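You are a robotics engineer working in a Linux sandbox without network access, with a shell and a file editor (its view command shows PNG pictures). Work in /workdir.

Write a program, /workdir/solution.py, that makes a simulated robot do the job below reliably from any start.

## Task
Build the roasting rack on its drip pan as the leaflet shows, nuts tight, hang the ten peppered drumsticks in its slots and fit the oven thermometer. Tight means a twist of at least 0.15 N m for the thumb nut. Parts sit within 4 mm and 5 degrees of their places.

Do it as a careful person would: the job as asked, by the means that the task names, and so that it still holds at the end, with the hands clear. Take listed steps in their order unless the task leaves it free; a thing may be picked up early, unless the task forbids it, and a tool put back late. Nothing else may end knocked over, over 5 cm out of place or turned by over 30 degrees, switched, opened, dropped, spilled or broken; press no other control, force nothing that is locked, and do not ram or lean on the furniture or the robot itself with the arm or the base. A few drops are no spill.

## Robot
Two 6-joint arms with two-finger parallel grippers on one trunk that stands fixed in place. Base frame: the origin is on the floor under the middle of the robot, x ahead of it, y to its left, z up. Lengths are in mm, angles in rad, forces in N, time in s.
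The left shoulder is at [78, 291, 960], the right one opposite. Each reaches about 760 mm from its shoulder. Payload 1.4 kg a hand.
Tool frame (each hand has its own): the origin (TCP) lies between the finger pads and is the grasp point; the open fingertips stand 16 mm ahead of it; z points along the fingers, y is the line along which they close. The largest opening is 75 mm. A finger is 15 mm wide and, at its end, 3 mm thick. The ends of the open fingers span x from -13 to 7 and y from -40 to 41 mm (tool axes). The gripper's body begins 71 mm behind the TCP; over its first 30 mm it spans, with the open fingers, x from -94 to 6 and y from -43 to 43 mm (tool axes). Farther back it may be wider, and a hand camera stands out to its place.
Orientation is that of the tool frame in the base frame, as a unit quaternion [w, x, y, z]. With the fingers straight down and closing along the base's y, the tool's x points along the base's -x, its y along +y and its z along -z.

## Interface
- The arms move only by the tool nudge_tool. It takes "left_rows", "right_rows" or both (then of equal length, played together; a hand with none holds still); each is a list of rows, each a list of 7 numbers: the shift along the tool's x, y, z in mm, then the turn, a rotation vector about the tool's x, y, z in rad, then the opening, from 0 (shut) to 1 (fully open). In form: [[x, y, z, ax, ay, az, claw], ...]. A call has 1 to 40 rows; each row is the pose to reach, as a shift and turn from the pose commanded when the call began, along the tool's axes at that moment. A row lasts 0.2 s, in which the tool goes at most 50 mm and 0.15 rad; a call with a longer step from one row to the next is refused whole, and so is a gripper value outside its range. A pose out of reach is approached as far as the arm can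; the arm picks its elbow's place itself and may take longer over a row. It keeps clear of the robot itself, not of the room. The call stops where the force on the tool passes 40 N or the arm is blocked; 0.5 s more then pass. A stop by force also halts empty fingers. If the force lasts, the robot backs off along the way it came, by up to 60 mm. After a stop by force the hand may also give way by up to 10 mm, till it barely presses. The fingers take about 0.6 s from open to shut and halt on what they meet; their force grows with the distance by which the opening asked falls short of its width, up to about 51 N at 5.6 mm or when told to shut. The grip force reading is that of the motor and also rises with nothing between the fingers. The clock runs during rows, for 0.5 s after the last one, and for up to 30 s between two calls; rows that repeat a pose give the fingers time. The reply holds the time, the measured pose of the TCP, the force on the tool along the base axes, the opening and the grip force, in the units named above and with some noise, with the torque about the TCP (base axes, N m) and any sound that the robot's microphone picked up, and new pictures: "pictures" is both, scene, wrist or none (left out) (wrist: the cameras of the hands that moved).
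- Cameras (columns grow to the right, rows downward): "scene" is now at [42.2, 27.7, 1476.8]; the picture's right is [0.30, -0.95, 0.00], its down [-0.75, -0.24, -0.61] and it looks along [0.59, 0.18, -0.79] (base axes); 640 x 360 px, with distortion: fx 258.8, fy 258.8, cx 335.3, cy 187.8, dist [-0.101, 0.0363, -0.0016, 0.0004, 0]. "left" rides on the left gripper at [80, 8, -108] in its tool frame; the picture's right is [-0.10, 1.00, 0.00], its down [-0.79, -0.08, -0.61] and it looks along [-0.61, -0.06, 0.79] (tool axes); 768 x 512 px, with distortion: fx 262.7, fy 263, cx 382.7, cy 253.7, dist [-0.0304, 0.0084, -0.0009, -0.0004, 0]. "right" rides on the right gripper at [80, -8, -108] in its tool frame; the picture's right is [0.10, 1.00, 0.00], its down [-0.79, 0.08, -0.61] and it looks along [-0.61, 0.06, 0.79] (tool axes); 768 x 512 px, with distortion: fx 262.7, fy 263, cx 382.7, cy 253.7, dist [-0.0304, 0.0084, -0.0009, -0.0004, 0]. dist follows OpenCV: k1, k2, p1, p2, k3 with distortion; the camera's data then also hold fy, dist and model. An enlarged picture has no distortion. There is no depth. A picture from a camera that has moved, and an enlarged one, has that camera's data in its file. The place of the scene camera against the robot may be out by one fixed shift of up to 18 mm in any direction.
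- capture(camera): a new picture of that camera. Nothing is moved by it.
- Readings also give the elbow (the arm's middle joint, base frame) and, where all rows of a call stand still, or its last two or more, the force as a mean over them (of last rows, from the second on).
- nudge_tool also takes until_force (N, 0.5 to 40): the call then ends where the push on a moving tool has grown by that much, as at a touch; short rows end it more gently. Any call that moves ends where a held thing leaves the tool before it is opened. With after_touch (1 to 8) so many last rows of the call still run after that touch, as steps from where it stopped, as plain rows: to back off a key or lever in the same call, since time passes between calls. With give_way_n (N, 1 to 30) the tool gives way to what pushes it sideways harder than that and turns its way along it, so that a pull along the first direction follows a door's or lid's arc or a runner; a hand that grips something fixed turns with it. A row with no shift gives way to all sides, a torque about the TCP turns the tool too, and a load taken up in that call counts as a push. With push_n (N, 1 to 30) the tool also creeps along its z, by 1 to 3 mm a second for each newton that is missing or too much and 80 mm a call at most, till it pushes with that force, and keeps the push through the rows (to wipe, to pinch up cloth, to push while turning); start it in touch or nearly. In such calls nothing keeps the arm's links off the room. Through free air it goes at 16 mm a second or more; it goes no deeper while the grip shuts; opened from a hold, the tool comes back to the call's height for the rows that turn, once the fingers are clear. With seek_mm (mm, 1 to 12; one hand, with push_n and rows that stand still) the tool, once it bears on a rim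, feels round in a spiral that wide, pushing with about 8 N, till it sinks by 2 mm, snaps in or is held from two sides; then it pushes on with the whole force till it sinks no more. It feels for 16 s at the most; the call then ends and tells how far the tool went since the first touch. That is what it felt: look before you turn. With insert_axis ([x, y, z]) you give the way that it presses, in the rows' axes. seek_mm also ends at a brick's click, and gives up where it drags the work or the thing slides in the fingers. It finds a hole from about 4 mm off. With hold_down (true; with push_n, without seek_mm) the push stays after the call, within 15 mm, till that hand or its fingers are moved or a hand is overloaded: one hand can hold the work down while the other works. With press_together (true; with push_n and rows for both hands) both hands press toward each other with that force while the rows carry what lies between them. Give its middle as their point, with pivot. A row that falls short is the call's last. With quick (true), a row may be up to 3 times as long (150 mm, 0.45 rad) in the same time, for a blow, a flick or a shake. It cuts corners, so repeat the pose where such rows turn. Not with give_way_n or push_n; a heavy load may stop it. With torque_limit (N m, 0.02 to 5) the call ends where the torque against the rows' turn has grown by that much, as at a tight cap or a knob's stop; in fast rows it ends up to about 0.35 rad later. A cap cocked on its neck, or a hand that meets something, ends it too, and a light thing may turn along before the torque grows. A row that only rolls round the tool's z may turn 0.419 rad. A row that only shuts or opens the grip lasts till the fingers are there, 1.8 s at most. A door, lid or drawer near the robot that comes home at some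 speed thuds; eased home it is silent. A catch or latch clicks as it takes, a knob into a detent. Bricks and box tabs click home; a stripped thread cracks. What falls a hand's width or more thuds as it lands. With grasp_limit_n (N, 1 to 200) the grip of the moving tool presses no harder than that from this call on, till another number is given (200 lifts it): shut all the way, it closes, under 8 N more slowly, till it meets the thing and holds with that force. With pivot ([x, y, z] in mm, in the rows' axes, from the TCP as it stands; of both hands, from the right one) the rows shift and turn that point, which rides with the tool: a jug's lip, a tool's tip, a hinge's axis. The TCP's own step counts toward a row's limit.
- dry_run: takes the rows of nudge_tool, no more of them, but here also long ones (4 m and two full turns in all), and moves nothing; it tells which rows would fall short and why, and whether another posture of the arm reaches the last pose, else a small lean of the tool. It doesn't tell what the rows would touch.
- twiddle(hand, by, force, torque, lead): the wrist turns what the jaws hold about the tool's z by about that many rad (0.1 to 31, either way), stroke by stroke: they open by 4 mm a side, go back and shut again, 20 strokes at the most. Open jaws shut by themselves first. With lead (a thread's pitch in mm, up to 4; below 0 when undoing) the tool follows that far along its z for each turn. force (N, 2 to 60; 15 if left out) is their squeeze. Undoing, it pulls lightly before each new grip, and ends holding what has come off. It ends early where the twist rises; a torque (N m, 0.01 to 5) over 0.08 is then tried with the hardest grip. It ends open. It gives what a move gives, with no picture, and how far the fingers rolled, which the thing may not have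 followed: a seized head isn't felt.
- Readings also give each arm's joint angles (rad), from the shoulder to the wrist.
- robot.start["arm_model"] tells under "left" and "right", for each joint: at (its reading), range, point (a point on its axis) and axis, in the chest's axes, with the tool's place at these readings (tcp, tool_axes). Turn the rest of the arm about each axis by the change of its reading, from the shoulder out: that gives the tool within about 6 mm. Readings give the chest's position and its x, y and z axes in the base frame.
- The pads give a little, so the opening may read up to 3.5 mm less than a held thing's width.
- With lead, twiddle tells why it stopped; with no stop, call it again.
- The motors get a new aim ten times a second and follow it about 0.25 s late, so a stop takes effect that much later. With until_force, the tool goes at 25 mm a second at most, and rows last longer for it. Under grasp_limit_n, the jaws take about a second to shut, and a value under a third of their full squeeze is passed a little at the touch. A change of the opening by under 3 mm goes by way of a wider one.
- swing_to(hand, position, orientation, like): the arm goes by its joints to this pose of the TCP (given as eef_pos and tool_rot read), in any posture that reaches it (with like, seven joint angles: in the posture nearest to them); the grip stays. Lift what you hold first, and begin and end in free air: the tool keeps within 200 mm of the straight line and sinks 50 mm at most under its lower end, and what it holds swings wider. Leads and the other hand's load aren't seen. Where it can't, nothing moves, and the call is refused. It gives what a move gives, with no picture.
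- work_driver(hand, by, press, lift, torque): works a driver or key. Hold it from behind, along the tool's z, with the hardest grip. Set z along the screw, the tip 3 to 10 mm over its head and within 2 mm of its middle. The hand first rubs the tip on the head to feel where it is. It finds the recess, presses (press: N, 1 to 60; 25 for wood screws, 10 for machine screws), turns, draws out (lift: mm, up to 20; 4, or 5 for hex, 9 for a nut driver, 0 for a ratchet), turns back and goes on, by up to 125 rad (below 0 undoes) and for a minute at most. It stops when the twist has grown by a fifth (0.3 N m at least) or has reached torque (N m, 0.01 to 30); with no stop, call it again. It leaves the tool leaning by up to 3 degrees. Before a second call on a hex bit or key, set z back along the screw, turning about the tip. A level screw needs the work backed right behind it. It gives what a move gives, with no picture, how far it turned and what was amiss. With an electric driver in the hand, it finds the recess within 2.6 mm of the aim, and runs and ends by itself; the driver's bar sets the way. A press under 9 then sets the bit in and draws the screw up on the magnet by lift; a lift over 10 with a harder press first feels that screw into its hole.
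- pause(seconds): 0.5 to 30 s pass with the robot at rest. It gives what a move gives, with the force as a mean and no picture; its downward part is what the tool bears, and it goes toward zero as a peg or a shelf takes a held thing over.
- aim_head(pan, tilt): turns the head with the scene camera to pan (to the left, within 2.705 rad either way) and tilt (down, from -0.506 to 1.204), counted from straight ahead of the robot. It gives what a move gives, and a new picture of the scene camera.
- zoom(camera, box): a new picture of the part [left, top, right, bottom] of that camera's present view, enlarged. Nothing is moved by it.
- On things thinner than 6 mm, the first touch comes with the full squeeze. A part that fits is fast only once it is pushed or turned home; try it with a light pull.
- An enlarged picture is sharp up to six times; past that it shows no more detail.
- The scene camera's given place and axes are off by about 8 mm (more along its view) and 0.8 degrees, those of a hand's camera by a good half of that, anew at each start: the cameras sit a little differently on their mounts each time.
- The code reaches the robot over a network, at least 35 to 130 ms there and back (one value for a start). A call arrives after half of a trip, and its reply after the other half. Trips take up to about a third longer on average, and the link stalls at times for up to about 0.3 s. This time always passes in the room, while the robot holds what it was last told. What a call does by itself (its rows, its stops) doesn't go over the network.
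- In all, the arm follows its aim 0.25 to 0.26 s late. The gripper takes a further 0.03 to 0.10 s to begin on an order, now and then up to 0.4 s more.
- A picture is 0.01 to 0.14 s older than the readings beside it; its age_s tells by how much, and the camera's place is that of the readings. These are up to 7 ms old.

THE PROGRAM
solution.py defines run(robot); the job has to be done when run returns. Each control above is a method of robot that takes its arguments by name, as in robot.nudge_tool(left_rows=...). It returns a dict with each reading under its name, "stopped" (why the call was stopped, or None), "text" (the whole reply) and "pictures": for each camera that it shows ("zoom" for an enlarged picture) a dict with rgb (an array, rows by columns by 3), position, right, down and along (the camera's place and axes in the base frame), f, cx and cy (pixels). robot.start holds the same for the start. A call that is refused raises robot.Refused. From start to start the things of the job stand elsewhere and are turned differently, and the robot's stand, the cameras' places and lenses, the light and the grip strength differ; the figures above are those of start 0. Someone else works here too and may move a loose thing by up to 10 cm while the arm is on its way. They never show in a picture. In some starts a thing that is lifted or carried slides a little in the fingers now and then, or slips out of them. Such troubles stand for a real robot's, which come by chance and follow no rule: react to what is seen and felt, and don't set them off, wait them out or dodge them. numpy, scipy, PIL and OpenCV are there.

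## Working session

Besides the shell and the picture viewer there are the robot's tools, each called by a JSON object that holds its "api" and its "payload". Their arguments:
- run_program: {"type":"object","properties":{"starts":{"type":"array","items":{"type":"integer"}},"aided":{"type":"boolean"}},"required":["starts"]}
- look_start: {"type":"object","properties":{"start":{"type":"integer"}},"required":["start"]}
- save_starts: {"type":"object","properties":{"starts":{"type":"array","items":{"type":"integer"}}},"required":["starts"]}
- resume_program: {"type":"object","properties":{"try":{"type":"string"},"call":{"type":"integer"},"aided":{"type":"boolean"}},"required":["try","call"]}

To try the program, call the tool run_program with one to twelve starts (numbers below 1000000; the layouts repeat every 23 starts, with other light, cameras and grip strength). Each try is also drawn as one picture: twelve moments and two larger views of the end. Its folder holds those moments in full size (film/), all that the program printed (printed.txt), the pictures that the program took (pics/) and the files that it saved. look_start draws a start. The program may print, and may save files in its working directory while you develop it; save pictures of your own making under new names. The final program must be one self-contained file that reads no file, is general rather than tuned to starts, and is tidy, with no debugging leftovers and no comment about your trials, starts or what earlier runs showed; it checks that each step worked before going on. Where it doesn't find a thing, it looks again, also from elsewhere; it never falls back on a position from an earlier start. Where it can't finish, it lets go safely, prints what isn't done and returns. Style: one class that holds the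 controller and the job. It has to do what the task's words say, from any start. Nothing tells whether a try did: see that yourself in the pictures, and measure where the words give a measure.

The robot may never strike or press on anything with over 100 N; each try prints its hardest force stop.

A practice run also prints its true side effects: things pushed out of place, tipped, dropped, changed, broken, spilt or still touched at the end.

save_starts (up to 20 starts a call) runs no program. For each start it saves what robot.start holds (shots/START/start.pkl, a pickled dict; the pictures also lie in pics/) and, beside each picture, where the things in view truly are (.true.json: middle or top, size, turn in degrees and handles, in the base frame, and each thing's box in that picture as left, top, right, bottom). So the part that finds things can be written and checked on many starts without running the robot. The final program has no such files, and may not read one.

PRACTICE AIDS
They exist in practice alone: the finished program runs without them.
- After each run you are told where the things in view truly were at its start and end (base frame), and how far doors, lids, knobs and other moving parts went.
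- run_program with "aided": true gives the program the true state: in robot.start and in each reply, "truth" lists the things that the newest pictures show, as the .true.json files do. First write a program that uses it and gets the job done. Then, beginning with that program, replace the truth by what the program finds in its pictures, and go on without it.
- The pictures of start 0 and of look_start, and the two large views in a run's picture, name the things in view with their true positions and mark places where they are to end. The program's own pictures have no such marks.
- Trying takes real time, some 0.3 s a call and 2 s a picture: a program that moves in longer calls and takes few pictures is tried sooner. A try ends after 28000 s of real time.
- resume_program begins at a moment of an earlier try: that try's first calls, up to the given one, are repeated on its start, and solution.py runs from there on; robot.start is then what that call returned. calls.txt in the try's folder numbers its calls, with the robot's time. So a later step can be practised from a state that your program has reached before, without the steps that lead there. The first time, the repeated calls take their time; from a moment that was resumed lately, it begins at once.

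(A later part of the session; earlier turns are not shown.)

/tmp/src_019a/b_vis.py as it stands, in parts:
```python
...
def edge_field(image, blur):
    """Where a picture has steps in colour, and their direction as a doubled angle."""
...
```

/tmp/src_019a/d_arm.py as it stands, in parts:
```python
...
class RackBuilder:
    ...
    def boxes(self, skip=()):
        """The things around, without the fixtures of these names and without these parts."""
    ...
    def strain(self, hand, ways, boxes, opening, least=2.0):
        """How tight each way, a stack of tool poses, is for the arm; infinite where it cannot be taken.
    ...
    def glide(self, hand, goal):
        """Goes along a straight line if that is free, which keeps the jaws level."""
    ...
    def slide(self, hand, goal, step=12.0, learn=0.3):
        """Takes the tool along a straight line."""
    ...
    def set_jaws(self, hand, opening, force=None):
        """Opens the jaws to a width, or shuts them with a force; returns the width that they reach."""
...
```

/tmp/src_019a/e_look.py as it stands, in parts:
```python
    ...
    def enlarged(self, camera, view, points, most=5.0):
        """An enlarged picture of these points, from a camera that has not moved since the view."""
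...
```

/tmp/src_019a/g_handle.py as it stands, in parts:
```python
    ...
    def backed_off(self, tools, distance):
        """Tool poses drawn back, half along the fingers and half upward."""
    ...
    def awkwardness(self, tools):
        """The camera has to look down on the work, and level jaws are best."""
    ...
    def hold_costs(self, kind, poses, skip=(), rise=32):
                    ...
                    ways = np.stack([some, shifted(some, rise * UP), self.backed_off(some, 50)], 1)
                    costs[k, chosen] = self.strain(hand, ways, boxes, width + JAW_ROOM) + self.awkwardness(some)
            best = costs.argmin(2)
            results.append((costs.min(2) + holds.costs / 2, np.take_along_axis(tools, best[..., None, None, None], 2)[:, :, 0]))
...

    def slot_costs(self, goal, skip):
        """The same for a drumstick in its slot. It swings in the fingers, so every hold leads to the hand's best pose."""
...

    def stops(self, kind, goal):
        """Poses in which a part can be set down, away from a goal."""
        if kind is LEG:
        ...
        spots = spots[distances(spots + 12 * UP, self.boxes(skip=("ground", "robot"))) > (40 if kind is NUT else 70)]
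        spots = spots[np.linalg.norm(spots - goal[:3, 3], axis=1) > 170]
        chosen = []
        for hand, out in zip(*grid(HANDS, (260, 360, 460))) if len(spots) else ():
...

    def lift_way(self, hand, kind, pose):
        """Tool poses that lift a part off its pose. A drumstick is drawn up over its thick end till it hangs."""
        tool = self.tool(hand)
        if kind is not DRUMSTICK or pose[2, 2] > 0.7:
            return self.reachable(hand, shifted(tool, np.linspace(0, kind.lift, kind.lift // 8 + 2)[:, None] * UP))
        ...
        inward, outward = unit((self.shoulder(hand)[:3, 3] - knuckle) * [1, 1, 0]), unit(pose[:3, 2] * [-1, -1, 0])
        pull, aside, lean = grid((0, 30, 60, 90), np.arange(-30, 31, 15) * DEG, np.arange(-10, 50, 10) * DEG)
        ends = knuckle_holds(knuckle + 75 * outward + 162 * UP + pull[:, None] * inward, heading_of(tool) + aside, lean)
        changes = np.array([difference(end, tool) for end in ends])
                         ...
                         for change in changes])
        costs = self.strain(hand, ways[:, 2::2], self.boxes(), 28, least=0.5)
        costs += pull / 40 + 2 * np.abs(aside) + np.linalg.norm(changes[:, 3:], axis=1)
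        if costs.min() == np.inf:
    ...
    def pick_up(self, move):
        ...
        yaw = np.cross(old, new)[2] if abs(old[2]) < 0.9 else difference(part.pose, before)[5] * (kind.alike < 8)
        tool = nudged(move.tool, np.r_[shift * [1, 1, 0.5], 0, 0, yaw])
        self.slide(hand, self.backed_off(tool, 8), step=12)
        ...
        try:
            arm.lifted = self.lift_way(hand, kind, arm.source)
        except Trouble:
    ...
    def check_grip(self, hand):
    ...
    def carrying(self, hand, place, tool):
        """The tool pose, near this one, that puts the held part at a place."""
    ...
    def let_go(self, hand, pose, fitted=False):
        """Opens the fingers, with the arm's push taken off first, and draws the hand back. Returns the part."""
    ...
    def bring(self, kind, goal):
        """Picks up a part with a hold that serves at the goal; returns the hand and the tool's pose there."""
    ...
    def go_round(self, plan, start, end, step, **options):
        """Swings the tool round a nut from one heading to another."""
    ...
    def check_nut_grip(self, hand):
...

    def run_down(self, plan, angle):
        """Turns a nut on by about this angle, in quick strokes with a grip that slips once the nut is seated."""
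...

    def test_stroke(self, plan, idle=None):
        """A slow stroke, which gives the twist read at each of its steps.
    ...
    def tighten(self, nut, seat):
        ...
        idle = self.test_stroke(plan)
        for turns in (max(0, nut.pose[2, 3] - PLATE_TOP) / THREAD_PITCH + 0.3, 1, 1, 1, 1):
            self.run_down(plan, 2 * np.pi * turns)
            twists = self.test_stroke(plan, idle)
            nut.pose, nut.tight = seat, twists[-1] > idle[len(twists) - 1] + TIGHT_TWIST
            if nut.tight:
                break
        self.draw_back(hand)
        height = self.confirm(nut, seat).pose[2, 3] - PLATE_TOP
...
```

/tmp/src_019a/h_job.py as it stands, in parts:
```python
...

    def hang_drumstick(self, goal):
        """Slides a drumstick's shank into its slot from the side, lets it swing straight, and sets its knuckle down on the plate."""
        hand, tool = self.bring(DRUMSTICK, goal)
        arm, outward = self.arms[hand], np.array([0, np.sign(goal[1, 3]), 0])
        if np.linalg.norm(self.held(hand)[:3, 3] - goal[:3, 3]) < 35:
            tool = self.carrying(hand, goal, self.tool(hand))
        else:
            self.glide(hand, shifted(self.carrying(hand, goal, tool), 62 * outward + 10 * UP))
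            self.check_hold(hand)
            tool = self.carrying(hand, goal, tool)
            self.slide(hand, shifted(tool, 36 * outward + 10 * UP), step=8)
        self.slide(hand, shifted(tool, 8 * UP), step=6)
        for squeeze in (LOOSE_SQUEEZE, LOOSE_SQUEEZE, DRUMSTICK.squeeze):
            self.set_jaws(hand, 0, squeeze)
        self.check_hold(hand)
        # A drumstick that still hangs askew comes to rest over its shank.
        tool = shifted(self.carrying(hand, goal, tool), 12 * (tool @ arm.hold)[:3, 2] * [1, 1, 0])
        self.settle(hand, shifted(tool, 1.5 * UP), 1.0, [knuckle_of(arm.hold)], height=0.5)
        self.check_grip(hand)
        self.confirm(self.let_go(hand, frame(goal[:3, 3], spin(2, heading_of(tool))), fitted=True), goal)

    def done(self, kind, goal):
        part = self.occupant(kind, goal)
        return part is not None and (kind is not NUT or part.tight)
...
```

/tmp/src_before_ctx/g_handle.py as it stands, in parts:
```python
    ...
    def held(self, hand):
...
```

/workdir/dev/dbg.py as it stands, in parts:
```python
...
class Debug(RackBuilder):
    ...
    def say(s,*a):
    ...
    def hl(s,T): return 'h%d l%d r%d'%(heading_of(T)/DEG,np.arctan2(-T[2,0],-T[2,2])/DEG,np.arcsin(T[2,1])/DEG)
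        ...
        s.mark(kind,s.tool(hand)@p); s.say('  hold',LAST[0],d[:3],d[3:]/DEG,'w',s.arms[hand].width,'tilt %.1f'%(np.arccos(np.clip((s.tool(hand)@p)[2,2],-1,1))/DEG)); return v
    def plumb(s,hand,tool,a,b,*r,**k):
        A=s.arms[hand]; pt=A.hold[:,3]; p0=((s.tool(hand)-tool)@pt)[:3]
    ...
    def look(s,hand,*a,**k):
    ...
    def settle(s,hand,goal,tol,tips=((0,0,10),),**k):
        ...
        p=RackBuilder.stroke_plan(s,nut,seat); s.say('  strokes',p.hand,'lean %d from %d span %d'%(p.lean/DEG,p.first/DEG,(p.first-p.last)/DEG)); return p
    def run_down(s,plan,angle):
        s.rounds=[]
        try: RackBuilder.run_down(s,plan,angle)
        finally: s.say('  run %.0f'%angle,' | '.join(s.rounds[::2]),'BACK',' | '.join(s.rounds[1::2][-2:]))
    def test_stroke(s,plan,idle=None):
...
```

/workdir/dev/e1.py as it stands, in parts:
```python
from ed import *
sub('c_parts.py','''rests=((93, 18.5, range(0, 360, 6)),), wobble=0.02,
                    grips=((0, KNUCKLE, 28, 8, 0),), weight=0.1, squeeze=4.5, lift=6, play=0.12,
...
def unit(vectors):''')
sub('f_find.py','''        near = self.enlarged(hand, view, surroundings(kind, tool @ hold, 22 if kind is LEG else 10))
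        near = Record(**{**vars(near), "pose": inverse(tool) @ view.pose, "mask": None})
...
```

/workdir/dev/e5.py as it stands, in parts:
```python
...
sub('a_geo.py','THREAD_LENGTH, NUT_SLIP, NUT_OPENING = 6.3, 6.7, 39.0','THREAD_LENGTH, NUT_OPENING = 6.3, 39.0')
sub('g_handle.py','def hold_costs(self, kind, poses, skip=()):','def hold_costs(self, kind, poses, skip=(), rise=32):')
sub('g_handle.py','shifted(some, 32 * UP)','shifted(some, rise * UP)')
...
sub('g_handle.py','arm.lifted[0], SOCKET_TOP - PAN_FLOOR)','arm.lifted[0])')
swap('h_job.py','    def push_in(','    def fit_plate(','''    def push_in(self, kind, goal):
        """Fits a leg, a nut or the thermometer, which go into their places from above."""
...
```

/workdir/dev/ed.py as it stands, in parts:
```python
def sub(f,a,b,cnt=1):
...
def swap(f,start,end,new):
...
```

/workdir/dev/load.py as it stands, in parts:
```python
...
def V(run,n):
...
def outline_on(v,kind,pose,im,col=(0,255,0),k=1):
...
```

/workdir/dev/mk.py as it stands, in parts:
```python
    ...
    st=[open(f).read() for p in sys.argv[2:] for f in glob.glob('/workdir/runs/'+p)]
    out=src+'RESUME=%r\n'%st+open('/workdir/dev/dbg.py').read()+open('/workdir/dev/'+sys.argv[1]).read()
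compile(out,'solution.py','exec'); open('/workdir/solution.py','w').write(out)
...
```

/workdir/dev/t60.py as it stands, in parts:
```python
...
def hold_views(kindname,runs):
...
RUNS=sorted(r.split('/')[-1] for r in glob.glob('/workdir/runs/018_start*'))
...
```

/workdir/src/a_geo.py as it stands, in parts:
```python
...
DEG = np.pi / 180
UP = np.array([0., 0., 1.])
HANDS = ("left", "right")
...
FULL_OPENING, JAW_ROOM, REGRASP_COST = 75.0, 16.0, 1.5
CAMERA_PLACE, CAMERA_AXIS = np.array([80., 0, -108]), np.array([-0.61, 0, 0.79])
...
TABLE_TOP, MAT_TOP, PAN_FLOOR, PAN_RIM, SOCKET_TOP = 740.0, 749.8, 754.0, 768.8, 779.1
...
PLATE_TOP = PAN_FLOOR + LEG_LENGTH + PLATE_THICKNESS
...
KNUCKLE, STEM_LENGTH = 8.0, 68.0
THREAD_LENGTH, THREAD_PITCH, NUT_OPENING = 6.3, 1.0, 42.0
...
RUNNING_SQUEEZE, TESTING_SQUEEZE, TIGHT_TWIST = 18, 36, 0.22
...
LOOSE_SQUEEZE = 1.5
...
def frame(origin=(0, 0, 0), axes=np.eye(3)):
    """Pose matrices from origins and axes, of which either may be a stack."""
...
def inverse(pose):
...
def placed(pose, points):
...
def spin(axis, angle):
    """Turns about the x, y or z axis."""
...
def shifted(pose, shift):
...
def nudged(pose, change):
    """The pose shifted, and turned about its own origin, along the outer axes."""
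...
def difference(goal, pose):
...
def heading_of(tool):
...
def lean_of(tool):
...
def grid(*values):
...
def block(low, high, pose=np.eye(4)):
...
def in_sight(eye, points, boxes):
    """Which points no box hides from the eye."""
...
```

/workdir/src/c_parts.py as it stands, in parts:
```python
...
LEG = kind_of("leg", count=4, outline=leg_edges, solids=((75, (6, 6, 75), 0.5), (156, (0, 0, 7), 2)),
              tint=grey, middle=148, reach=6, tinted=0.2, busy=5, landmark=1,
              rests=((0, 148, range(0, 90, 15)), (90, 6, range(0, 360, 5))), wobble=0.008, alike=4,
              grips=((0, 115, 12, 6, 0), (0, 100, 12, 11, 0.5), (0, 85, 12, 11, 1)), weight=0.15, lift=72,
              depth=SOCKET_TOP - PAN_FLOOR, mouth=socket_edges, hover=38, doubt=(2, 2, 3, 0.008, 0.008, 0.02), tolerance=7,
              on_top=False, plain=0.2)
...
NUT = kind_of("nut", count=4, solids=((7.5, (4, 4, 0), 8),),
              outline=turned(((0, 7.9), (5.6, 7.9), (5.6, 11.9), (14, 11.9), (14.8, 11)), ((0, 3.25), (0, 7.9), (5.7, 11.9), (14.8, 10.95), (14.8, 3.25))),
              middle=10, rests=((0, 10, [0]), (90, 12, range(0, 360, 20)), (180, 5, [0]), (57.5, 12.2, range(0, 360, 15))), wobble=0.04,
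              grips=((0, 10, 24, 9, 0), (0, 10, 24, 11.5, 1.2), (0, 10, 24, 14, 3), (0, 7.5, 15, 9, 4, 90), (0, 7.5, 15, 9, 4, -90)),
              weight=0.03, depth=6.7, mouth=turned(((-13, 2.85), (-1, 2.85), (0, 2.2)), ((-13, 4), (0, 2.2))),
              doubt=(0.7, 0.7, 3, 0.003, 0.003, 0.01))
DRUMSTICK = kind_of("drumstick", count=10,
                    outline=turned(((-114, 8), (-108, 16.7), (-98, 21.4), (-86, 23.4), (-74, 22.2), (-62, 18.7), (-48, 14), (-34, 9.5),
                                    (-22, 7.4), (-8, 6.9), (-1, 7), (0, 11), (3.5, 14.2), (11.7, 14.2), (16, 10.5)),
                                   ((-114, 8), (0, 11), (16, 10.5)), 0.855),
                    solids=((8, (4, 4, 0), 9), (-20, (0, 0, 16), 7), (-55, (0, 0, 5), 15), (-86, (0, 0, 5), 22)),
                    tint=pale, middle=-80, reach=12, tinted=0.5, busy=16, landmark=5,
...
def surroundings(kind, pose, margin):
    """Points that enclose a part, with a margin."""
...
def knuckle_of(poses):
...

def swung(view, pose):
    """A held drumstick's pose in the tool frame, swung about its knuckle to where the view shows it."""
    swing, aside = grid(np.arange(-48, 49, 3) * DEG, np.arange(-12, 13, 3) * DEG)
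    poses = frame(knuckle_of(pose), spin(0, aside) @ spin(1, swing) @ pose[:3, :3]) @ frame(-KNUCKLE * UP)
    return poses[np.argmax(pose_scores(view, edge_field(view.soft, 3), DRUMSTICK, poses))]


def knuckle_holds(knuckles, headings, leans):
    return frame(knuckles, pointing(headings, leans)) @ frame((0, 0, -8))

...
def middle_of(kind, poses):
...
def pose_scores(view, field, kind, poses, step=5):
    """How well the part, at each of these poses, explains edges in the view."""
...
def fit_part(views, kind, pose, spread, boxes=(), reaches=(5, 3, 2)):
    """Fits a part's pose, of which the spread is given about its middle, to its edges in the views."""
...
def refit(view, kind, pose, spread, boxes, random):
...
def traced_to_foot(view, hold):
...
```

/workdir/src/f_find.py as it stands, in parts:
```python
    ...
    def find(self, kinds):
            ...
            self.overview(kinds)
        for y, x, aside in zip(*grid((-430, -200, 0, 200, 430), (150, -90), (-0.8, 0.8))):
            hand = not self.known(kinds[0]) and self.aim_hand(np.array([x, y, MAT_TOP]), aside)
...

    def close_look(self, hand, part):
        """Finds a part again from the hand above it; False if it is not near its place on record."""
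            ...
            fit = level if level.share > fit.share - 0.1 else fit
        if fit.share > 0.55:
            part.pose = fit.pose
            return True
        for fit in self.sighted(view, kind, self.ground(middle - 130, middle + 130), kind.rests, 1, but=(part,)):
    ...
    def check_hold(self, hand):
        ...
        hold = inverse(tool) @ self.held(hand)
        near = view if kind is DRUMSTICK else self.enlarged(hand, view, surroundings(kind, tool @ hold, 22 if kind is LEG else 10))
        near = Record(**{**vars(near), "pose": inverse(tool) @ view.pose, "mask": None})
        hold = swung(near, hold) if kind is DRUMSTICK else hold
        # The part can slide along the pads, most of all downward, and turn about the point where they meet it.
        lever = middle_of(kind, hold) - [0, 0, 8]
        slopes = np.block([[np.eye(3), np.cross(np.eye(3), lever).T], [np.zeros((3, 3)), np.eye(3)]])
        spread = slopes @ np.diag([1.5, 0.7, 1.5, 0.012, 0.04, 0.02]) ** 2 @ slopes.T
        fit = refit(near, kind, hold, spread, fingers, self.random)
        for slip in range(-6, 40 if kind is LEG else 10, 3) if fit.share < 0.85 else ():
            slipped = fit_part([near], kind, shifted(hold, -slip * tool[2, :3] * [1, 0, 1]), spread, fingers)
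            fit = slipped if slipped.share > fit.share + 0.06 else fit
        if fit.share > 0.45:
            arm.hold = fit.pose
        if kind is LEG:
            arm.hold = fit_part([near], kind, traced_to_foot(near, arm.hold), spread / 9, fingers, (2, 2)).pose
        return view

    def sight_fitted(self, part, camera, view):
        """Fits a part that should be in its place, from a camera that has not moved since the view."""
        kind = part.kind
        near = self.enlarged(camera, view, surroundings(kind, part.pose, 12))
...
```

View /tmp/a.png

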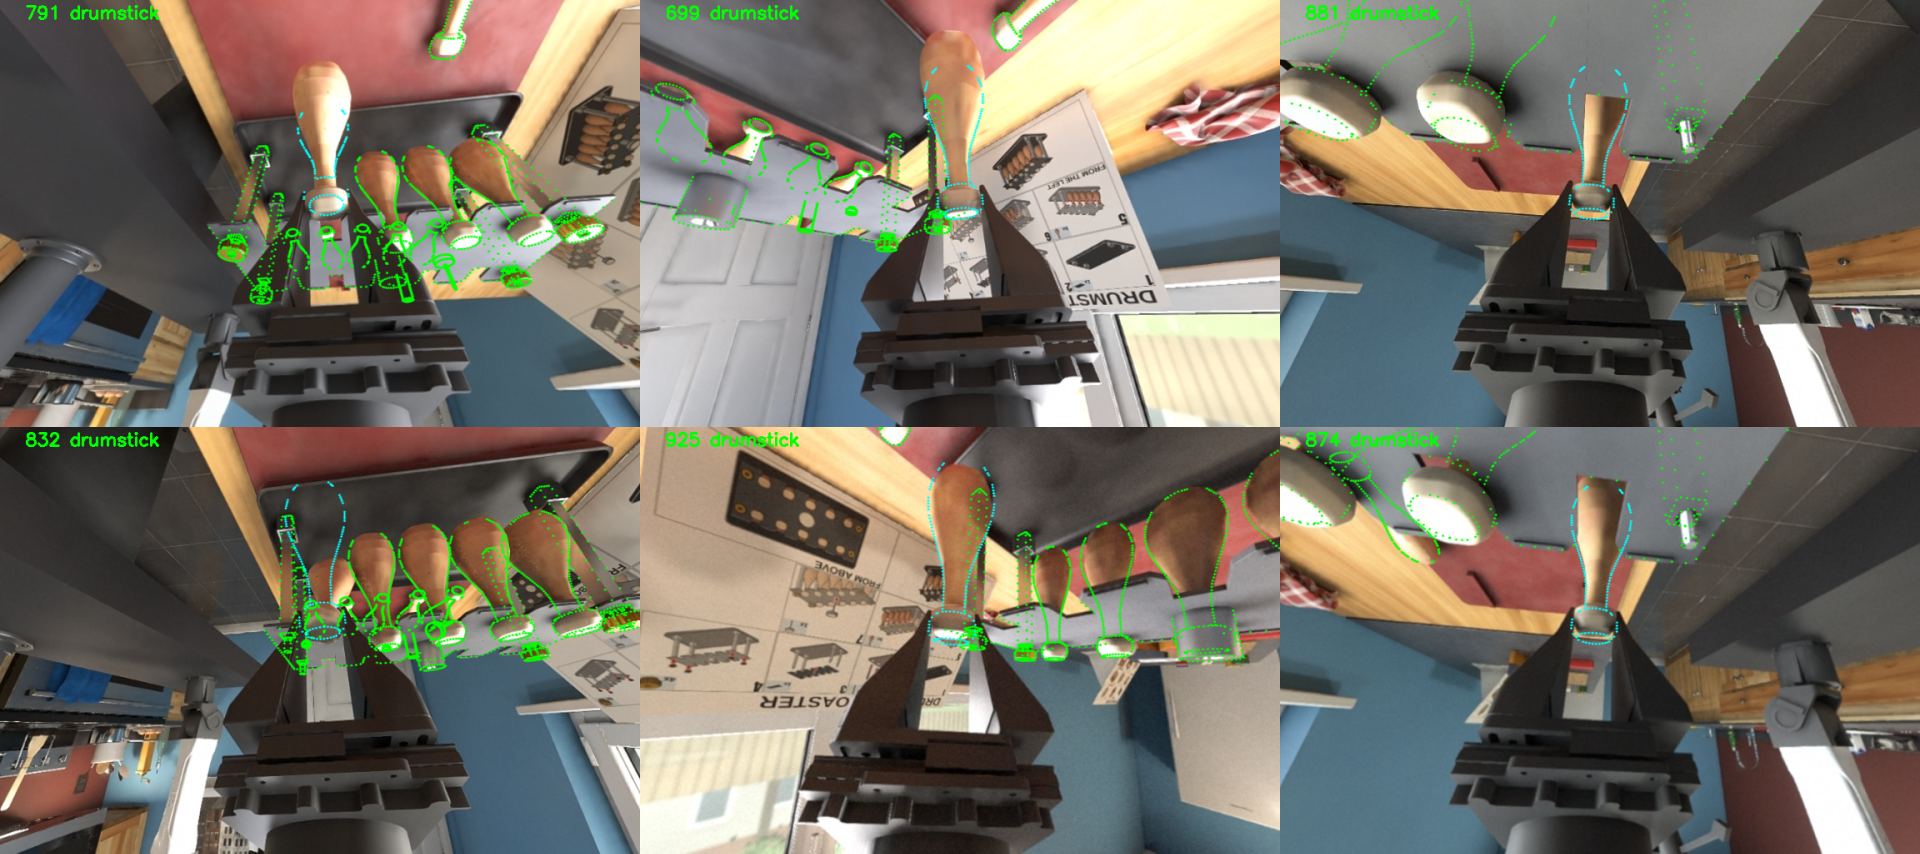

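```bash
cd /workdir/dev; cat > e2.py <<'E'
from ed import *
swap('c_parts.py','def swung(','def knuckle_holds(','''def swung(view, pose):
    """A held drumstick's pose in the tool frame, swung and shifted between the pads to where the view shows it."""
    swing, aside, x, z = grid(np.arange(-48, 49, 3) * DEG, np.arange(-10, 11, 5) * DEG, (-3.5, 0, 3.5), (-4.5, 0, 4.5))
    poses = frame(knuckle_of(pose) + np.c_[x, 0 * x, z], spin(0, aside) @ spin(1, swing) @ pose[:3, :3]) @ frame(-KNUCKLE * UP)
    scores = pose_scores(view, edge_field(view.soft, 2.5), DRUMSTICK, poses)
    return poses[np.argmax(scores - 0.1 * np.hypot(swing, 2 * aside) - 0.004 * np.hypot(x, z))]


''')
swap('f_find.py','        near = view if kind is DRUMSTICK','    def sight_fitted(','''        near = view if kind is DRUMSTICK else self.enlarged(hand, view, surroundings(kind, tool @ hold, 22 if kind is LEG else 10))
        near = Record(**{**vars(near), "pose": inverse(tool) @ view.pose, "mask": None})
        # The part can slide along the pads, most of all downward, and turn about the point where they meet it.
        lever = middle_of(kind, hold) - [0, 0, 8]
        slopes = np.block([[np.eye(3), np.cross(np.eye(3), lever).T], [np.zeros((3, 3)), np.eye(3)]])
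        spread = slopes @ np.diag([1.5, 0.7, 1.5, 0.012, 0.04, 0.02]) ** 2 @ slopes.T
        if kind is DRUMSTICK:
            arm.hold = fit_part([near], kind, swung(near, hold), spread, fingers).pose
            return view
        fit = refit(near, kind, hold, spread, fingers, self.random)
        for slip in range(-6, 40 if kind is LEG else 10, 3) if fit.share < 0.85 else ():
            slipped = fit_part([near], kind, shifted(hold, -slip * tool[2, :3] * [1, 0, 1]), spread, fingers)
            fit = slipped if slipped.share > fit.share + 0.06 else fit
        if fit.share > 0.45:
            arm.hold = fit.pose
        if kind is LEG:
            arm.hold = fit_part([near], kind, traced_to_foot(near, arm.hold), spread / 9, fingers, (2, 2)).pose
        return view

''')
E
python e2.py; cat > t75.py <<'E'
from t60 import *
H=hold_views('drumstick',RUNS); rnd=np.random.default_rng(0); ims=[]
for run,n,l in H[int(sys.argv[1])::int(sys.argv[2])]:
    try: v=V(run,n-1)
    except IndexError: continue
    if not getattr(v,"hold",None): continue
    tool=v.tool; hold=v.hold[1]
    if abs((tool@hold)[1,3])<80: continue
    near=Record(**{**vars(v),'pose':inverse(tool)@v.pose,'mask':None}); t0=time.time()
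    h=swung(near,hold); kind=DRUMSTICK; fingers=finger_boxes(v.width)
    lever = middle_of(kind, hold) - [0, 0, 8]
    slopes = np.block([[np.eye(3), np.cross(np.eye(3), lever).T], [np.zeros((3, 3)), np.eye(3)]])
    spread = slopes @ np.diag([1.5, 0.7, 1.5, 0.012, 0.04, 0.02]) ** 2 @ slopes.T
    fit=fit_part([near],kind,h,spread,fingers)
    d=difference(fit.pose,hold); kn=knuckle_of(fit.pose)-knuckle_of(hold); was=np.array(re.findall(r'\[(.*?)\]',l)[2].split(),float)
    odd=fit.share<0.55 or np.abs(kn).max()>3 or abs(was[1]-d[4]/DEG)>4
    if odd:
        print(run[9:],n,'%.2f'%(fit.share),'kn',kn.round(1),'sw',(difference(h,hold)[3:]/DEG).round(),(d[3:]/DEG).round(1),'was',was,'%.1fs'%(time.time()-t0))
        ims.append(cv2.resize(outline_on(near,kind,fit.pose,v.image.copy(),(255,0,255))[10:290,290:480],None,fx=1.3,fy=1.3))
while len(ims)%8: ims.append(ims[0]*0)
cv2.imwrite('/tmp/a.png',np.vstack([np.hstack(ims[i:i+8]) for i in range(0,len(ims),8)])[...,::-1])
E
OMP_NUM_THREADS=1 python t75.py 0 1
```

```text
20 838 0.62 kn [-1.2 -0.5  0. ] sw [-0. 15.  0.] [-0.4 15.7  1. ] was [-0.3 11.7  0.9] 0.1s
20 893 0.73 kn [-3.4 -0.6  3.8] sw [-0. 15. -0.] [-0.4 15.6  1.1] was [-1.1 14.4  0.4] 0.1s
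21 802 0.65 kn [-3.6 -0.4  5.2] sw [-0. 18.  0.] [-0.2 19.4  0.6] was [-0.4 20.   2. ] 0.1s
21 926 0.46 kn [ 2.3 -0.2  3.6] sw [-0. -3.  0.] [-0.2 -4.6  0.3] was [-1.7 -4.4 -1.7] 0.1s
21 957 0.68 kn [-0.1 -0.6  4. ] sw [0. 0. 0.] [-0.2  0.7  0.4] was [-0.   0.9  0. ] 0.1s
22 665 0.57 kn [-0.4  0.1  3.3] sw [-0.  6. -0.] [-0.2  5.7  0.5] was [-0.6  2.5  1.2] 0.1s
22 723 0.66 kn [-0.1 -0.2  3.3] sw [-0. 21.  0.] [-0.5 21.8  0.8] was [-2.4 18.3 -0.7] 0.1s
48 767 0.50 kn [-0.2  0.   1.2] sw [  0. -12.  -0.] [  0.7 -15.   -0.7] was [  1.8 -15.3   0.1] 0.1s
48 825 0.67 kn [ 3.8 -0.2  0.9] sw [ 0. -6.  0.] [-0.4 -7.   0.6] was [-1.4 -5.9 -0.8] 0.1s
49 840 0.55 kn [0.6 0.3 5. ] sw [ 0. 15. -0.] [-0.1 14.8 -0.1] was [-0.2 13.9  0.6] 0.1s
52 792 0.75 kn [-2.9 -0.6 -4.7] sw [ 0. 21. -0.] [-0.7 20.4  1.1] was [-0.7 19.4  1.5] 0.1s
52 849 0.54 kn [-0.  -0.3  3.5] sw [ 0. 12. -0.] [-0.3 11.8  0.6] was [-0.4 11.7  0.9] 0.1s
54 923 0.58 kn [ 0.9 -0.2  4.5] sw [ -0. -12.  -0.] [ -0.4 -11.7   0.7] was [  1.1 -10.5   2.3] 0.1s
57 739 0.54 kn [-1.7 -0.6  6.4] sw [0. 9. 0.] [0.1 9.  0.1] was [-0.   5.2  0.2] 0.1s
57 888 0.54 kn [0.7 1.  0.3] sw [ -5. -15.   1.] [ -4.6 -15.    1.2] was [ -2.6 -17.3   2.4] 0.1s
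59 750 0.43 kn [-0.7  0.4  0.7] sw [ -5. -21.   1.] [ -3.5 -22.9   0.3] was [ -4.8 -34.2   4.4] 0.1s
59 875 0.50 kn [ 3.  -0.4  1.1] sw [0. 3. 0.] [0.  3.1 0.1] was [-0.4  1.7  0.1] 0.1s
60 700 0.45 kn [-0.6 -0.8 -0. ] sw [ 0. 12.  0.] [-0.1 12.9  1. ] was [-0.1 10.7  0.3] 0.1s
60 810 0.65 kn [-0.3  0.   4.6] sw [  0. -12.   0.] [  0.1 -12.6   0. ] was [ -0.7 -12.2  -2.9] 0.1s
61 621 0.46 kn [-1.1 -0.2  5.1] sw [ 0. -9. -0.] [-0.2 -8.7  0.2] was [ -2.7 -10.   -1. ] 0.1s
61 827 0.67 kn [1.7 0.1 4. ] sw [ 0. -3.  0.] [-0.2 -3.1  0.3] was [ 0.1 -4.6  1.5] 0.1s
61 882 0.70 kn [ 3.2 -0.5  0.8] sw [-0. -3. -0.] [-0.5 -3.2  0.6] was [-0.5 -2.5  0.7] 0.1s
65 833 0.46 kn [-1.1  0.4 -1.1] sw [ -5. -24.   1.] [ -3.4 -24.2   0.5] was [ -1.1 -33.7  -1. ] 0.1s
65 882 0.33 kn [0.8 0.2 1.5] sw [0. 0. 0.] [ 0.4  5.  -0.7] was [-0.4  8.7  0.5] 0.1s
65 924 0.57 kn [3.1 0.  1.5] sw [-0. -9. -0.] [-0.2 -8.1  0.5] was [-0.4 -6.3  1. ] 0.1s
```

View /tmp/a.png

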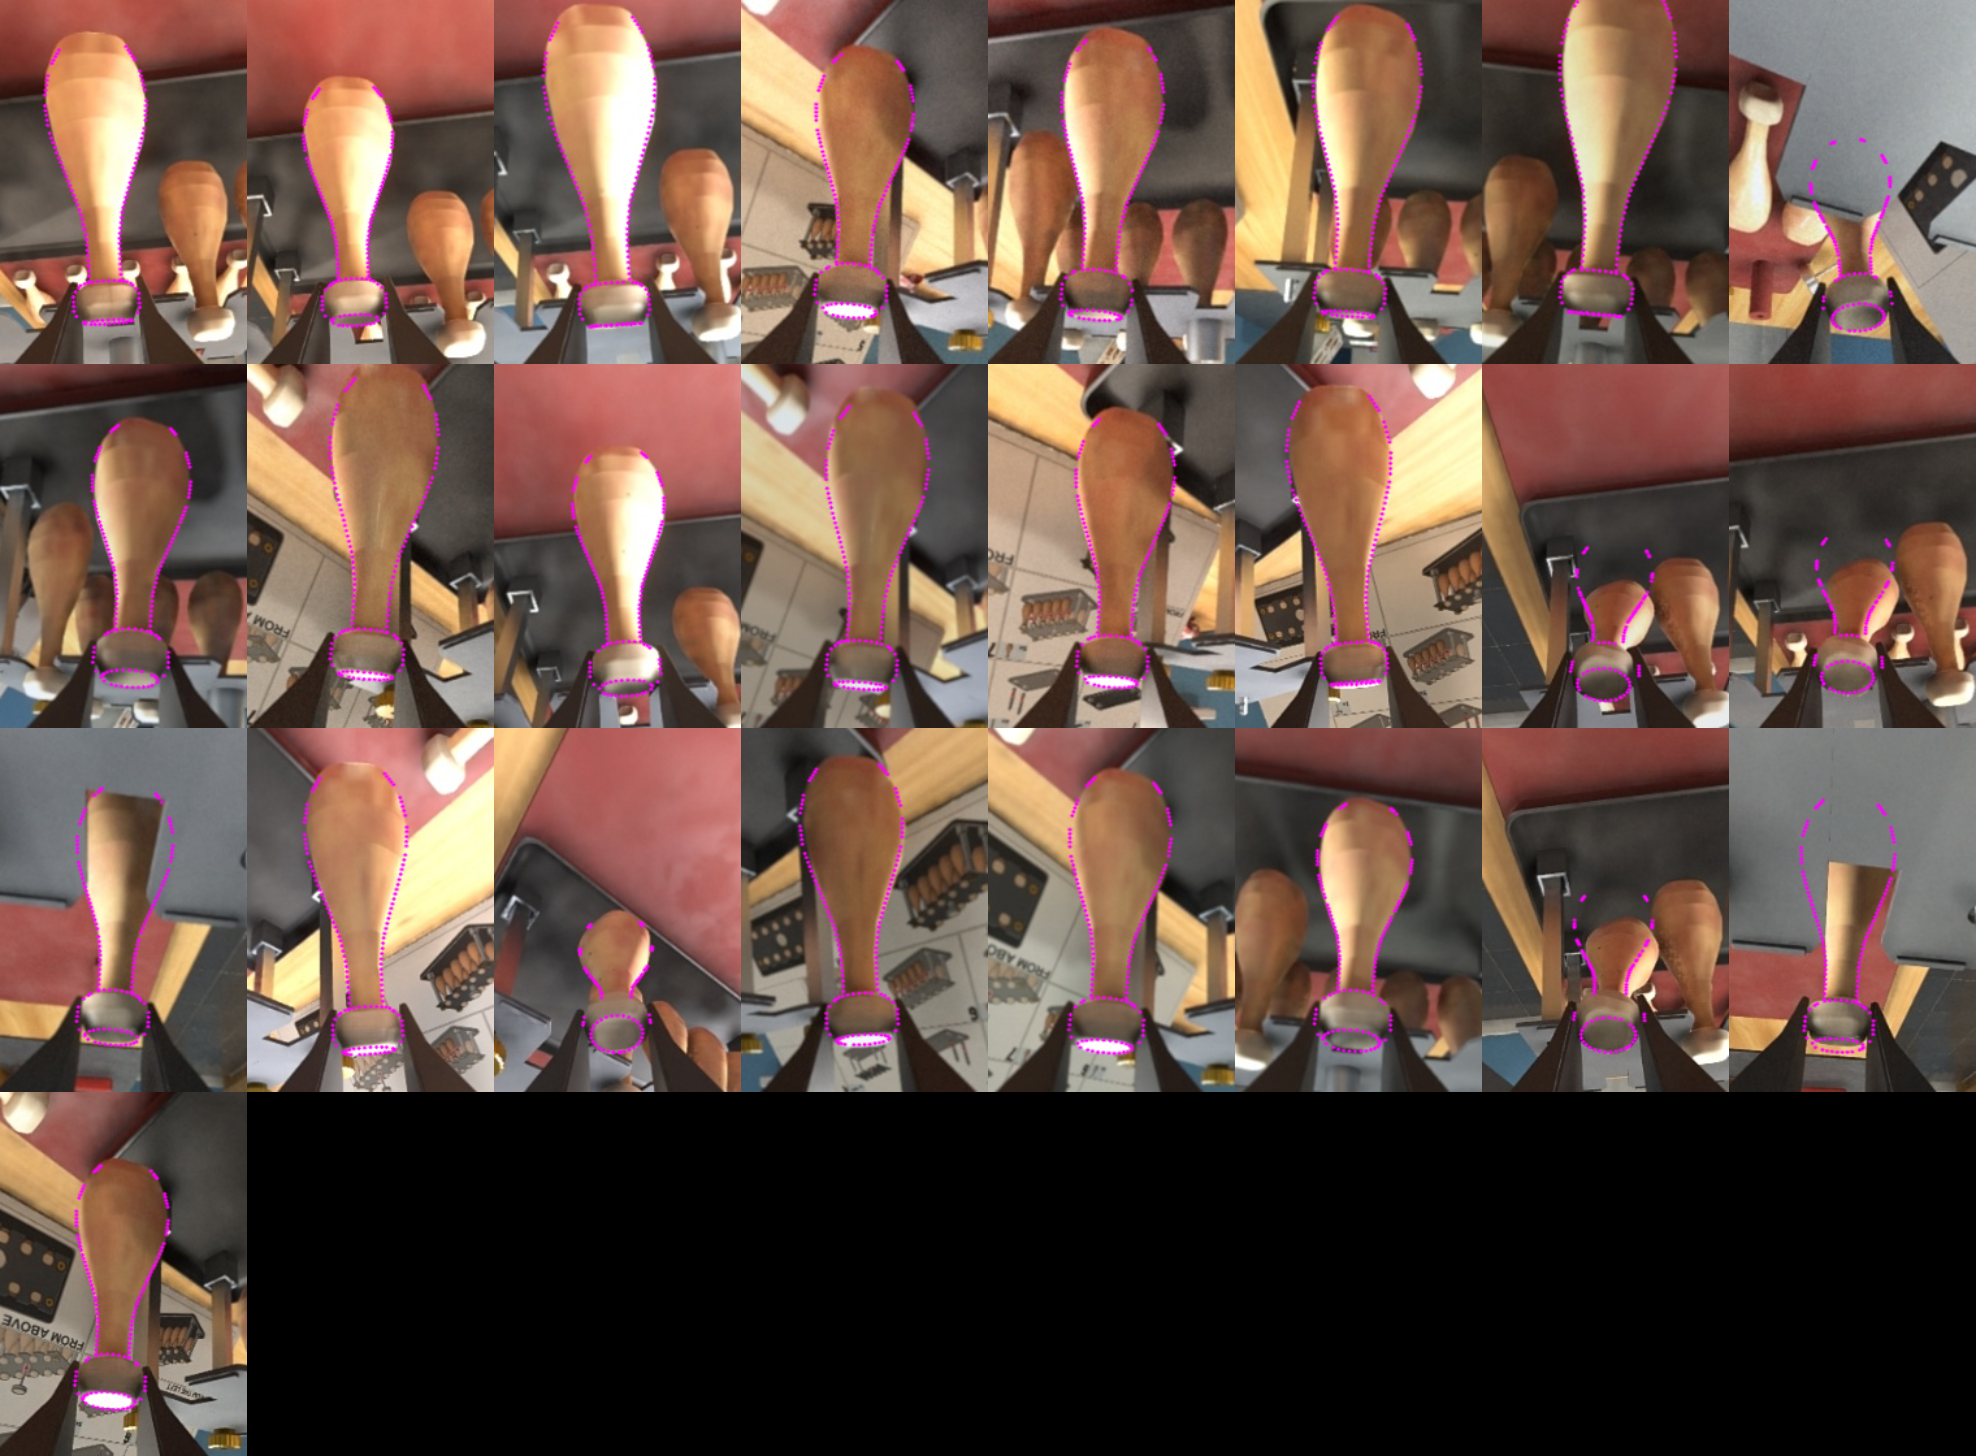

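```bash
cd /workdir/dev; cat > e3.py <<'E'
from ed import *
swap('c_parts.py','    swing, aside, x, z = grid(','def knuckle_holds(','''    swing, aside, slip = grid(np.arange(-48, 49, 3) * DEG, np.arange(-12, 13, 3) * DEG, np.arange(-6, 7, 3))
    knuckles = knuckle_of(pose) + slip[:, None] * np.cross((0, 1, 0), CAMERA_AXIS)
    poses = frame(knuckles, spin(0, aside) @ spin(1, swing) @ pose[:3, :3]) @ frame(-KNUCKLE * UP)
    scores = pose_scores(view, edge_field(view.soft, 2.5), DRUMSTICK, poses)
    return poses[np.argmax(scores - 0.06 * np.hypot(swing, 2 * aside) - 0.004 * np.abs(slip))]


''')
# slots
swap('g_handle.py','    def slot_costs(','    def stops(','''    def slot_strain(self, hand, tools, goal, skip=()):
        ways = np.stack([shifted(tools, 7 * UP), shifted(tools, (0, 60 * np.sign(goal[1, 3]), 9)), self.backed_off(tools, 50)], 1)
        return self.strain(hand, ways, self.boxes(skip=skip), 28 + JAW_ROOM) + self.awkwardness(tools)

    def slot_costs(self, goal, skip):
        """The same for a drumstick in its slot. It swings in the fingers, so every hold leads to the hand's best pose."""
        heading, lean = grid(np.arange(0, 360, 7.5) * DEG, np.arange(0, 80, 10) * DEG)
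        tools = knuckle_holds(knuckle_of(goal), heading, lean)
        costs = np.array([self.slot_strain(hand, tools, goal, skip) for hand in HANDS]) + 3 * np.abs(np.cos(heading))
        count = len(DRUMSTICK.holds.costs)
        return np.repeat(costs.min(1), count)[None], np.repeat(tools[costs.argmin(1)], count, 0)[None]

    def straightened(self, hand, goal, tool):
        """A tool pose at a slot, turned from this one, as far as there is room, till the held drumstick hangs straight."""
        self.check_hold(hand)
        righting, shares = np.cross((tool @ self.arms[hand].hold)[:3, 2], UP), np.linspace(0, 1, 9)
        tools = np.array([self.carrying(hand, goal, nudged(tool, np.r_[0, 0, 0, share * righting])) for share in shares])
        return tools[np.argmin(self.slot_strain(hand, tools, goal) + (righting @ righting) * ((1 - shares) / 0.035) ** 2)]

''')
sub('g_handle.py','''    def lift_way(self, hand, kind, pose):
        """Tool poses that lift a part off its pose. A drumstick is drawn up over its thick end till it hangs."""
        tool = self.tool(hand)
''','''    def lift_way(self, move, pose):
        """Tool poses that lift a part off its pose. A drumstick is drawn up over its thick end till it hangs,
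        with the hand leaning a little less than it will at the slot."""
        hand, kind, tool = move.hand, move.part.kind, self.tool(move.hand)
''')
sub('g_handle.py','np.arange(-10, 50, 10) * DEG)\n        ends','np.arange(-10, 60, 10) * DEG)\n        ends')
sub('g_handle.py','ways[:, 2::2], self.boxes(), 28, least=0.5)\n        costs += pull / 40 + 2 * np.abs(aside) + np.linalg.norm(changes[:, 3:], axis=1)',
 'ways[:, 4::2], self.boxes(), 28, least=0.5)\n        costs += pull / 40 + 2 * np.abs(aside) + 4 * np.abs(lean + 0.12 - lean_of(move.end))')
sub('g_handle.py','self.lift_way(hand, kind, arm.source)','self.lift_way(move, arm.source)')
swap('h_job.py','    def hang_drumstick(','    def done(','''    def hang_drumstick(self, goal):
        """Gets a drumstick to hang straight, slides its shank into the slot from the side, and sets its knuckle down on the plate."""
        hand, tool = self.bring(DRUMSTICK, goal)
        arm, outward = self.arms[hand], np.array([0, np.sign(goal[1, 3]), 0])
        if np.linalg.norm(self.held(hand)[:3, 3] - goal[:3, 3]) < 35:
            tool = self.carrying(hand, goal, self.tool(hand))
        else:
            tool = self.straightened(hand, goal, tool)
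            self.glide(hand, shifted(tool, 62 * outward + 10 * UP))
            if (tool @ arm.hold)[2, 2] < np.cos(8 * DEG):
                for squeeze in (LOOSE_SQUEEZE, LOOSE_SQUEEZE, DRUMSTICK.squeeze):
                    self.set_jaws(hand, 0, squeeze)
            tool = self.straightened(hand, goal, tool)
            self.slide(hand, shifted(tool, 36 * outward + 10 * UP), step=8)
        self.slide(hand, shifted(tool, 8 * UP), step=6)
        self.look(hand)
        # Let go, a drumstick that hangs askew slides toward its thick end; any drumstick tends to slide outward.
        tool = shifted(tool, 20 * (tool @ arm.hold)[:3, 2] * [1, 1, 0] - 0.7 * outward)
        self.settle(hand, shifted(tool, 1.5 * UP), 1.0, [knuckle_of(arm.hold)], height=0.5)
        self.check_grip(hand)
        self.confirm(self.let_go(hand, frame(goal[:3, 3], spin(2, heading_of(tool))), fitted=True), goal)

''')
# line of sight
sub('g_handle.py','''                    costs[k, chosen] = self.strain(hand, ways, boxes, width + JAW_ROOM) + self.awkwardness(some)
''','''                    hidden = ~in_sight(middle_of(kind, poses[k]), placed(ways[:, 2], [CAMERA_PLACE])[:, 0], boxes)
                    costs[k, chosen] = self.strain(hand, ways, boxes, width + JAW_ROOM) + self.awkwardness(some) + 3 * hidden
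''')
# stops avoid vain spots
sub('g_handle.py','''        spots = spots[np.linalg.norm(spots - goal[:3, 3], axis=1) > 170]
''','''        for spot, gap in [(goal[:3, 3], 170)] + [(spot, 55) for _, spot in self.vain_spots]:
            spots = spots[np.linalg.norm(spots - spot, axis=1) > gap]
''')
sub('g_handle.py','np.r_[shift * [1, 1, 0.5], 0, 0, yaw]','np.r_[shift * [1, 1, 1 if kind is NUT else 0.5], 0, 0, yaw]')
sub('f_find.py','        if fit.share > 0.55:\n            part.pose = fit.pose\n            return True','        if fit.share > (0.66 if kind is NUT else 0.55):\n            part.pose = fit.pose\n            return True')
swap('f_find.py','        for y, x, aside in zip(*grid((-430','    def close_look(','''        spots = [spot for name, spot in self.vain_spots if name == kinds[0].name][-3:]
        for spot in spots + [np.array([x, y, MAT_TOP]) for y in (-430, -200, 0, 200, 430) for x in (150, -90)]:
            for aside in (-0.8, 0.8):
                hand = not self.known(kinds[0]) and self.aim_hand(spot, aside)
                if hand:
                    view = self.look(hand)
                    for kind in kinds:
                        self.take_stock(view, kind, self.ground(spot - 170, spot + 170))
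        if not self.known(kinds[0]):
            self.vain_spots = []

''')
# strokes
swap('g_handle.py','    def run_down(','    def test_stroke(','''    def run_down(self, plan, nut):
        """Turns a nut down to its seat and a little on, in quick strokes with a grip that slips once it is seated."""
        step, slipped = 0.24 if plan.lean else 0.4, False
        while nut.pose[2, 3] > PLATE_TOP - 0.3 * THREAD_PITCH and not slipped:
            with suppress(Trouble):
                self.go_round(plan, plan.first, plan.last, step, learn=0, quick=True, opening=0, grasp_limit_n=RUNNING_SQUEEZE)
            self.check_nut_grip(plan.hand)
            slipped = not self.arms[plan.hand].in_step
            nut.pose = shifted(nut.pose, (plan.last + 0.08 - plan.first) / (2 * np.pi) * THREAD_PITCH * UP)
            self.go_round(plan, plan.last, plan.first, step, quick=True, opening=NUT_OPENING, grasp_limit_n=200)

''')
sub('g_handle.py','''        for turns in (max(0, nut.pose[2, 3] - PLATE_TOP) / THREAD_PITCH + 0.3, 1, 1, 1, 1):
            self.run_down(plan, 2 * np.pi * turns)
            twists = self.test_stroke(plan, idle)
            nut.pose, nut.tight = seat, twists[-1] > idle[len(twists) - 1] + TIGHT_TWIST
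            if nut.tight:
                break
''','''        for _ in range(5):
            self.run_down(plan, nut)
            twists = self.test_stroke(plan, idle)
            nut.tight = twists[-1] > idle[len(twists) - 1] + TIGHT_TWIST
            nut.pose = seat if nut.tight else shifted(seat, 0.7 * THREAD_PITCH * UP)
            if nut.tight:
                break
''')
sub('/workdir/dev/dbg.py','''def run_down(s,plan,angle):
        s.rounds=[]
        try: RackBuilder.run_down(s,plan,angle)
        finally: s.say('  run %.0f'%angle,''','''def run_down(s,plan,nut):
        s.rounds=[]; z=nut.pose[2,3]
        try: RackBuilder.run_down(s,plan,nut)
        finally: s.say('  run %.1f>%.1f'%(z,nut.pose[2,3]),''')
sub('/workdir/dev/dbg.py','''    def plumb(s''','''    def straightened(s,hand,goal,tool):
        r=RackBuilder.straightened(s,hand,goal,tool); s.say('  straight',s.hl(tool),'->',s.hl(r),'askew %.1f'%(np.arccos(min(1,(r@s.arms[hand].hold)[2,2]))/DEG),'kn',knuckle_of(s.arms[hand].hold)); return r
    def plumb(s''')
E
python e3.py; OMP_NUM_THREADS=1 python t75.py 0 1;  OMP_NUM_THREADS=1 python t73.py
```

```text
20 838 0.62 kn [-1.2 -0.5  0. ] sw [-0. 15.  0.] [-0.4 15.7  1. ] was [-0.3 11.7  0.9] 0.1s
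21 926 0.54 kn [ 3.6 -0.5  1.7] sw [-0. -3.  0.] [-0.2 -5.1  0.4] was [-1.7 -4.4 -1.7] 0.2s
22 723 0.63 kn [ 3.  -0.6  0.2] sw [-3. 15. -0.] [-2.5 14.  -0.6] was [-2.4 18.3 -0.7] 0.2s
48 767 0.50 kn [-0.2  0.   1.2] sw [  0. -12.  -0.] [  0.7 -15.   -0.7] was [  1.8 -15.3   0.1] 0.2s
48 825 0.65 kn [ 3.3 -0.1  1.7] sw [ 0. -6.  0.] [-0.3 -6.6  0.6] was [-1.4 -5.9 -0.8] 0.1s
49 840 0.51 kn [1.6 0.5 3.3] sw [ 0. 15. -0.] [ 0.1 14.7 -0.6] was [-0.2 13.9  0.6] 0.2s
52 792 0.70 kn [-3.8 -0.6 -3.7] sw [ 0. 21. -0.] [-0.7 20.9  1.1] was [-0.7 19.4  1.5] 0.1s
52 849 0.49 kn [1.5 0.3 1.3] sw [ 0. 12. -0.] [ 0.  12.  -0.2] was [-0.4 11.7  0.9] 0.2s
54 923 0.56 kn [ 1.7 -0.3  3.2] sw [ -0. -12.  -0.] [ -0.4 -12.3   0.7] was [  1.1 -10.5   2.3] 0.1s
57 739 0.47 kn [ 0.3 -0.4  3. ] sw [0. 6. 0.] [0.  7.3 0. ] was [-0.   5.2  0.2] 0.2s
57 888 0.46 kn [-1.   0.6  0.8] sw [ -6. -30.   2.] [ -5.7 -30.9   2.1] was [ -2.6 -17.3   2.4] 0.1s
59 875 0.51 kn [ 2.1 -0.4  3. ] sw [0. 3. 0.] [ 0.1  3.5 -0.1] was [-0.4  1.7  0.1] 0.2s
60 700 0.45 kn [-0.6 -0.8 -0. ] sw [ 0. 12.  0.] [-0.1 12.9  1. ] was [-0.1 10.7  0.3] 0.1s
61 621 0.51 kn [1.7 0.4 0.5] sw [  0. -12.  -0.] [  0.1 -10.7   0.4] was [ -2.7 -10.   -1. ] 0.1s
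65 833 0.35 kn [ 0.3  1.1 -2.5] sw [ -6. -24.   1.] [ -5.  -20.8   2. ] was [ -1.1 -33.7  -1. ] 0.2s
65 882 0.33 kn [ 1.3 -0.6 -0.9] sw [-3.  0.  0.] [-2.5  1.5 -0.6] was [-0.4  8.7  0.5] 0.2s
017_start23 0 [455. 139.] Traceback (most recent call last):
  File "/workdir/dev/t73.py", line 13, in <module>
    print('| %s %.1f h%d l%d r%d'%(HANDS[k//36][0],c[k],heading_of(T)/DEG,np.arctan2(-T[2,0],-T[2,2])/DEG,np.arcsin(T[2,1])/DEG) if m[k] and c[k]<99 else '| -',end=' ')
                                   ~~~~~^^^^^^^
IndexError: tuple index out of range
```

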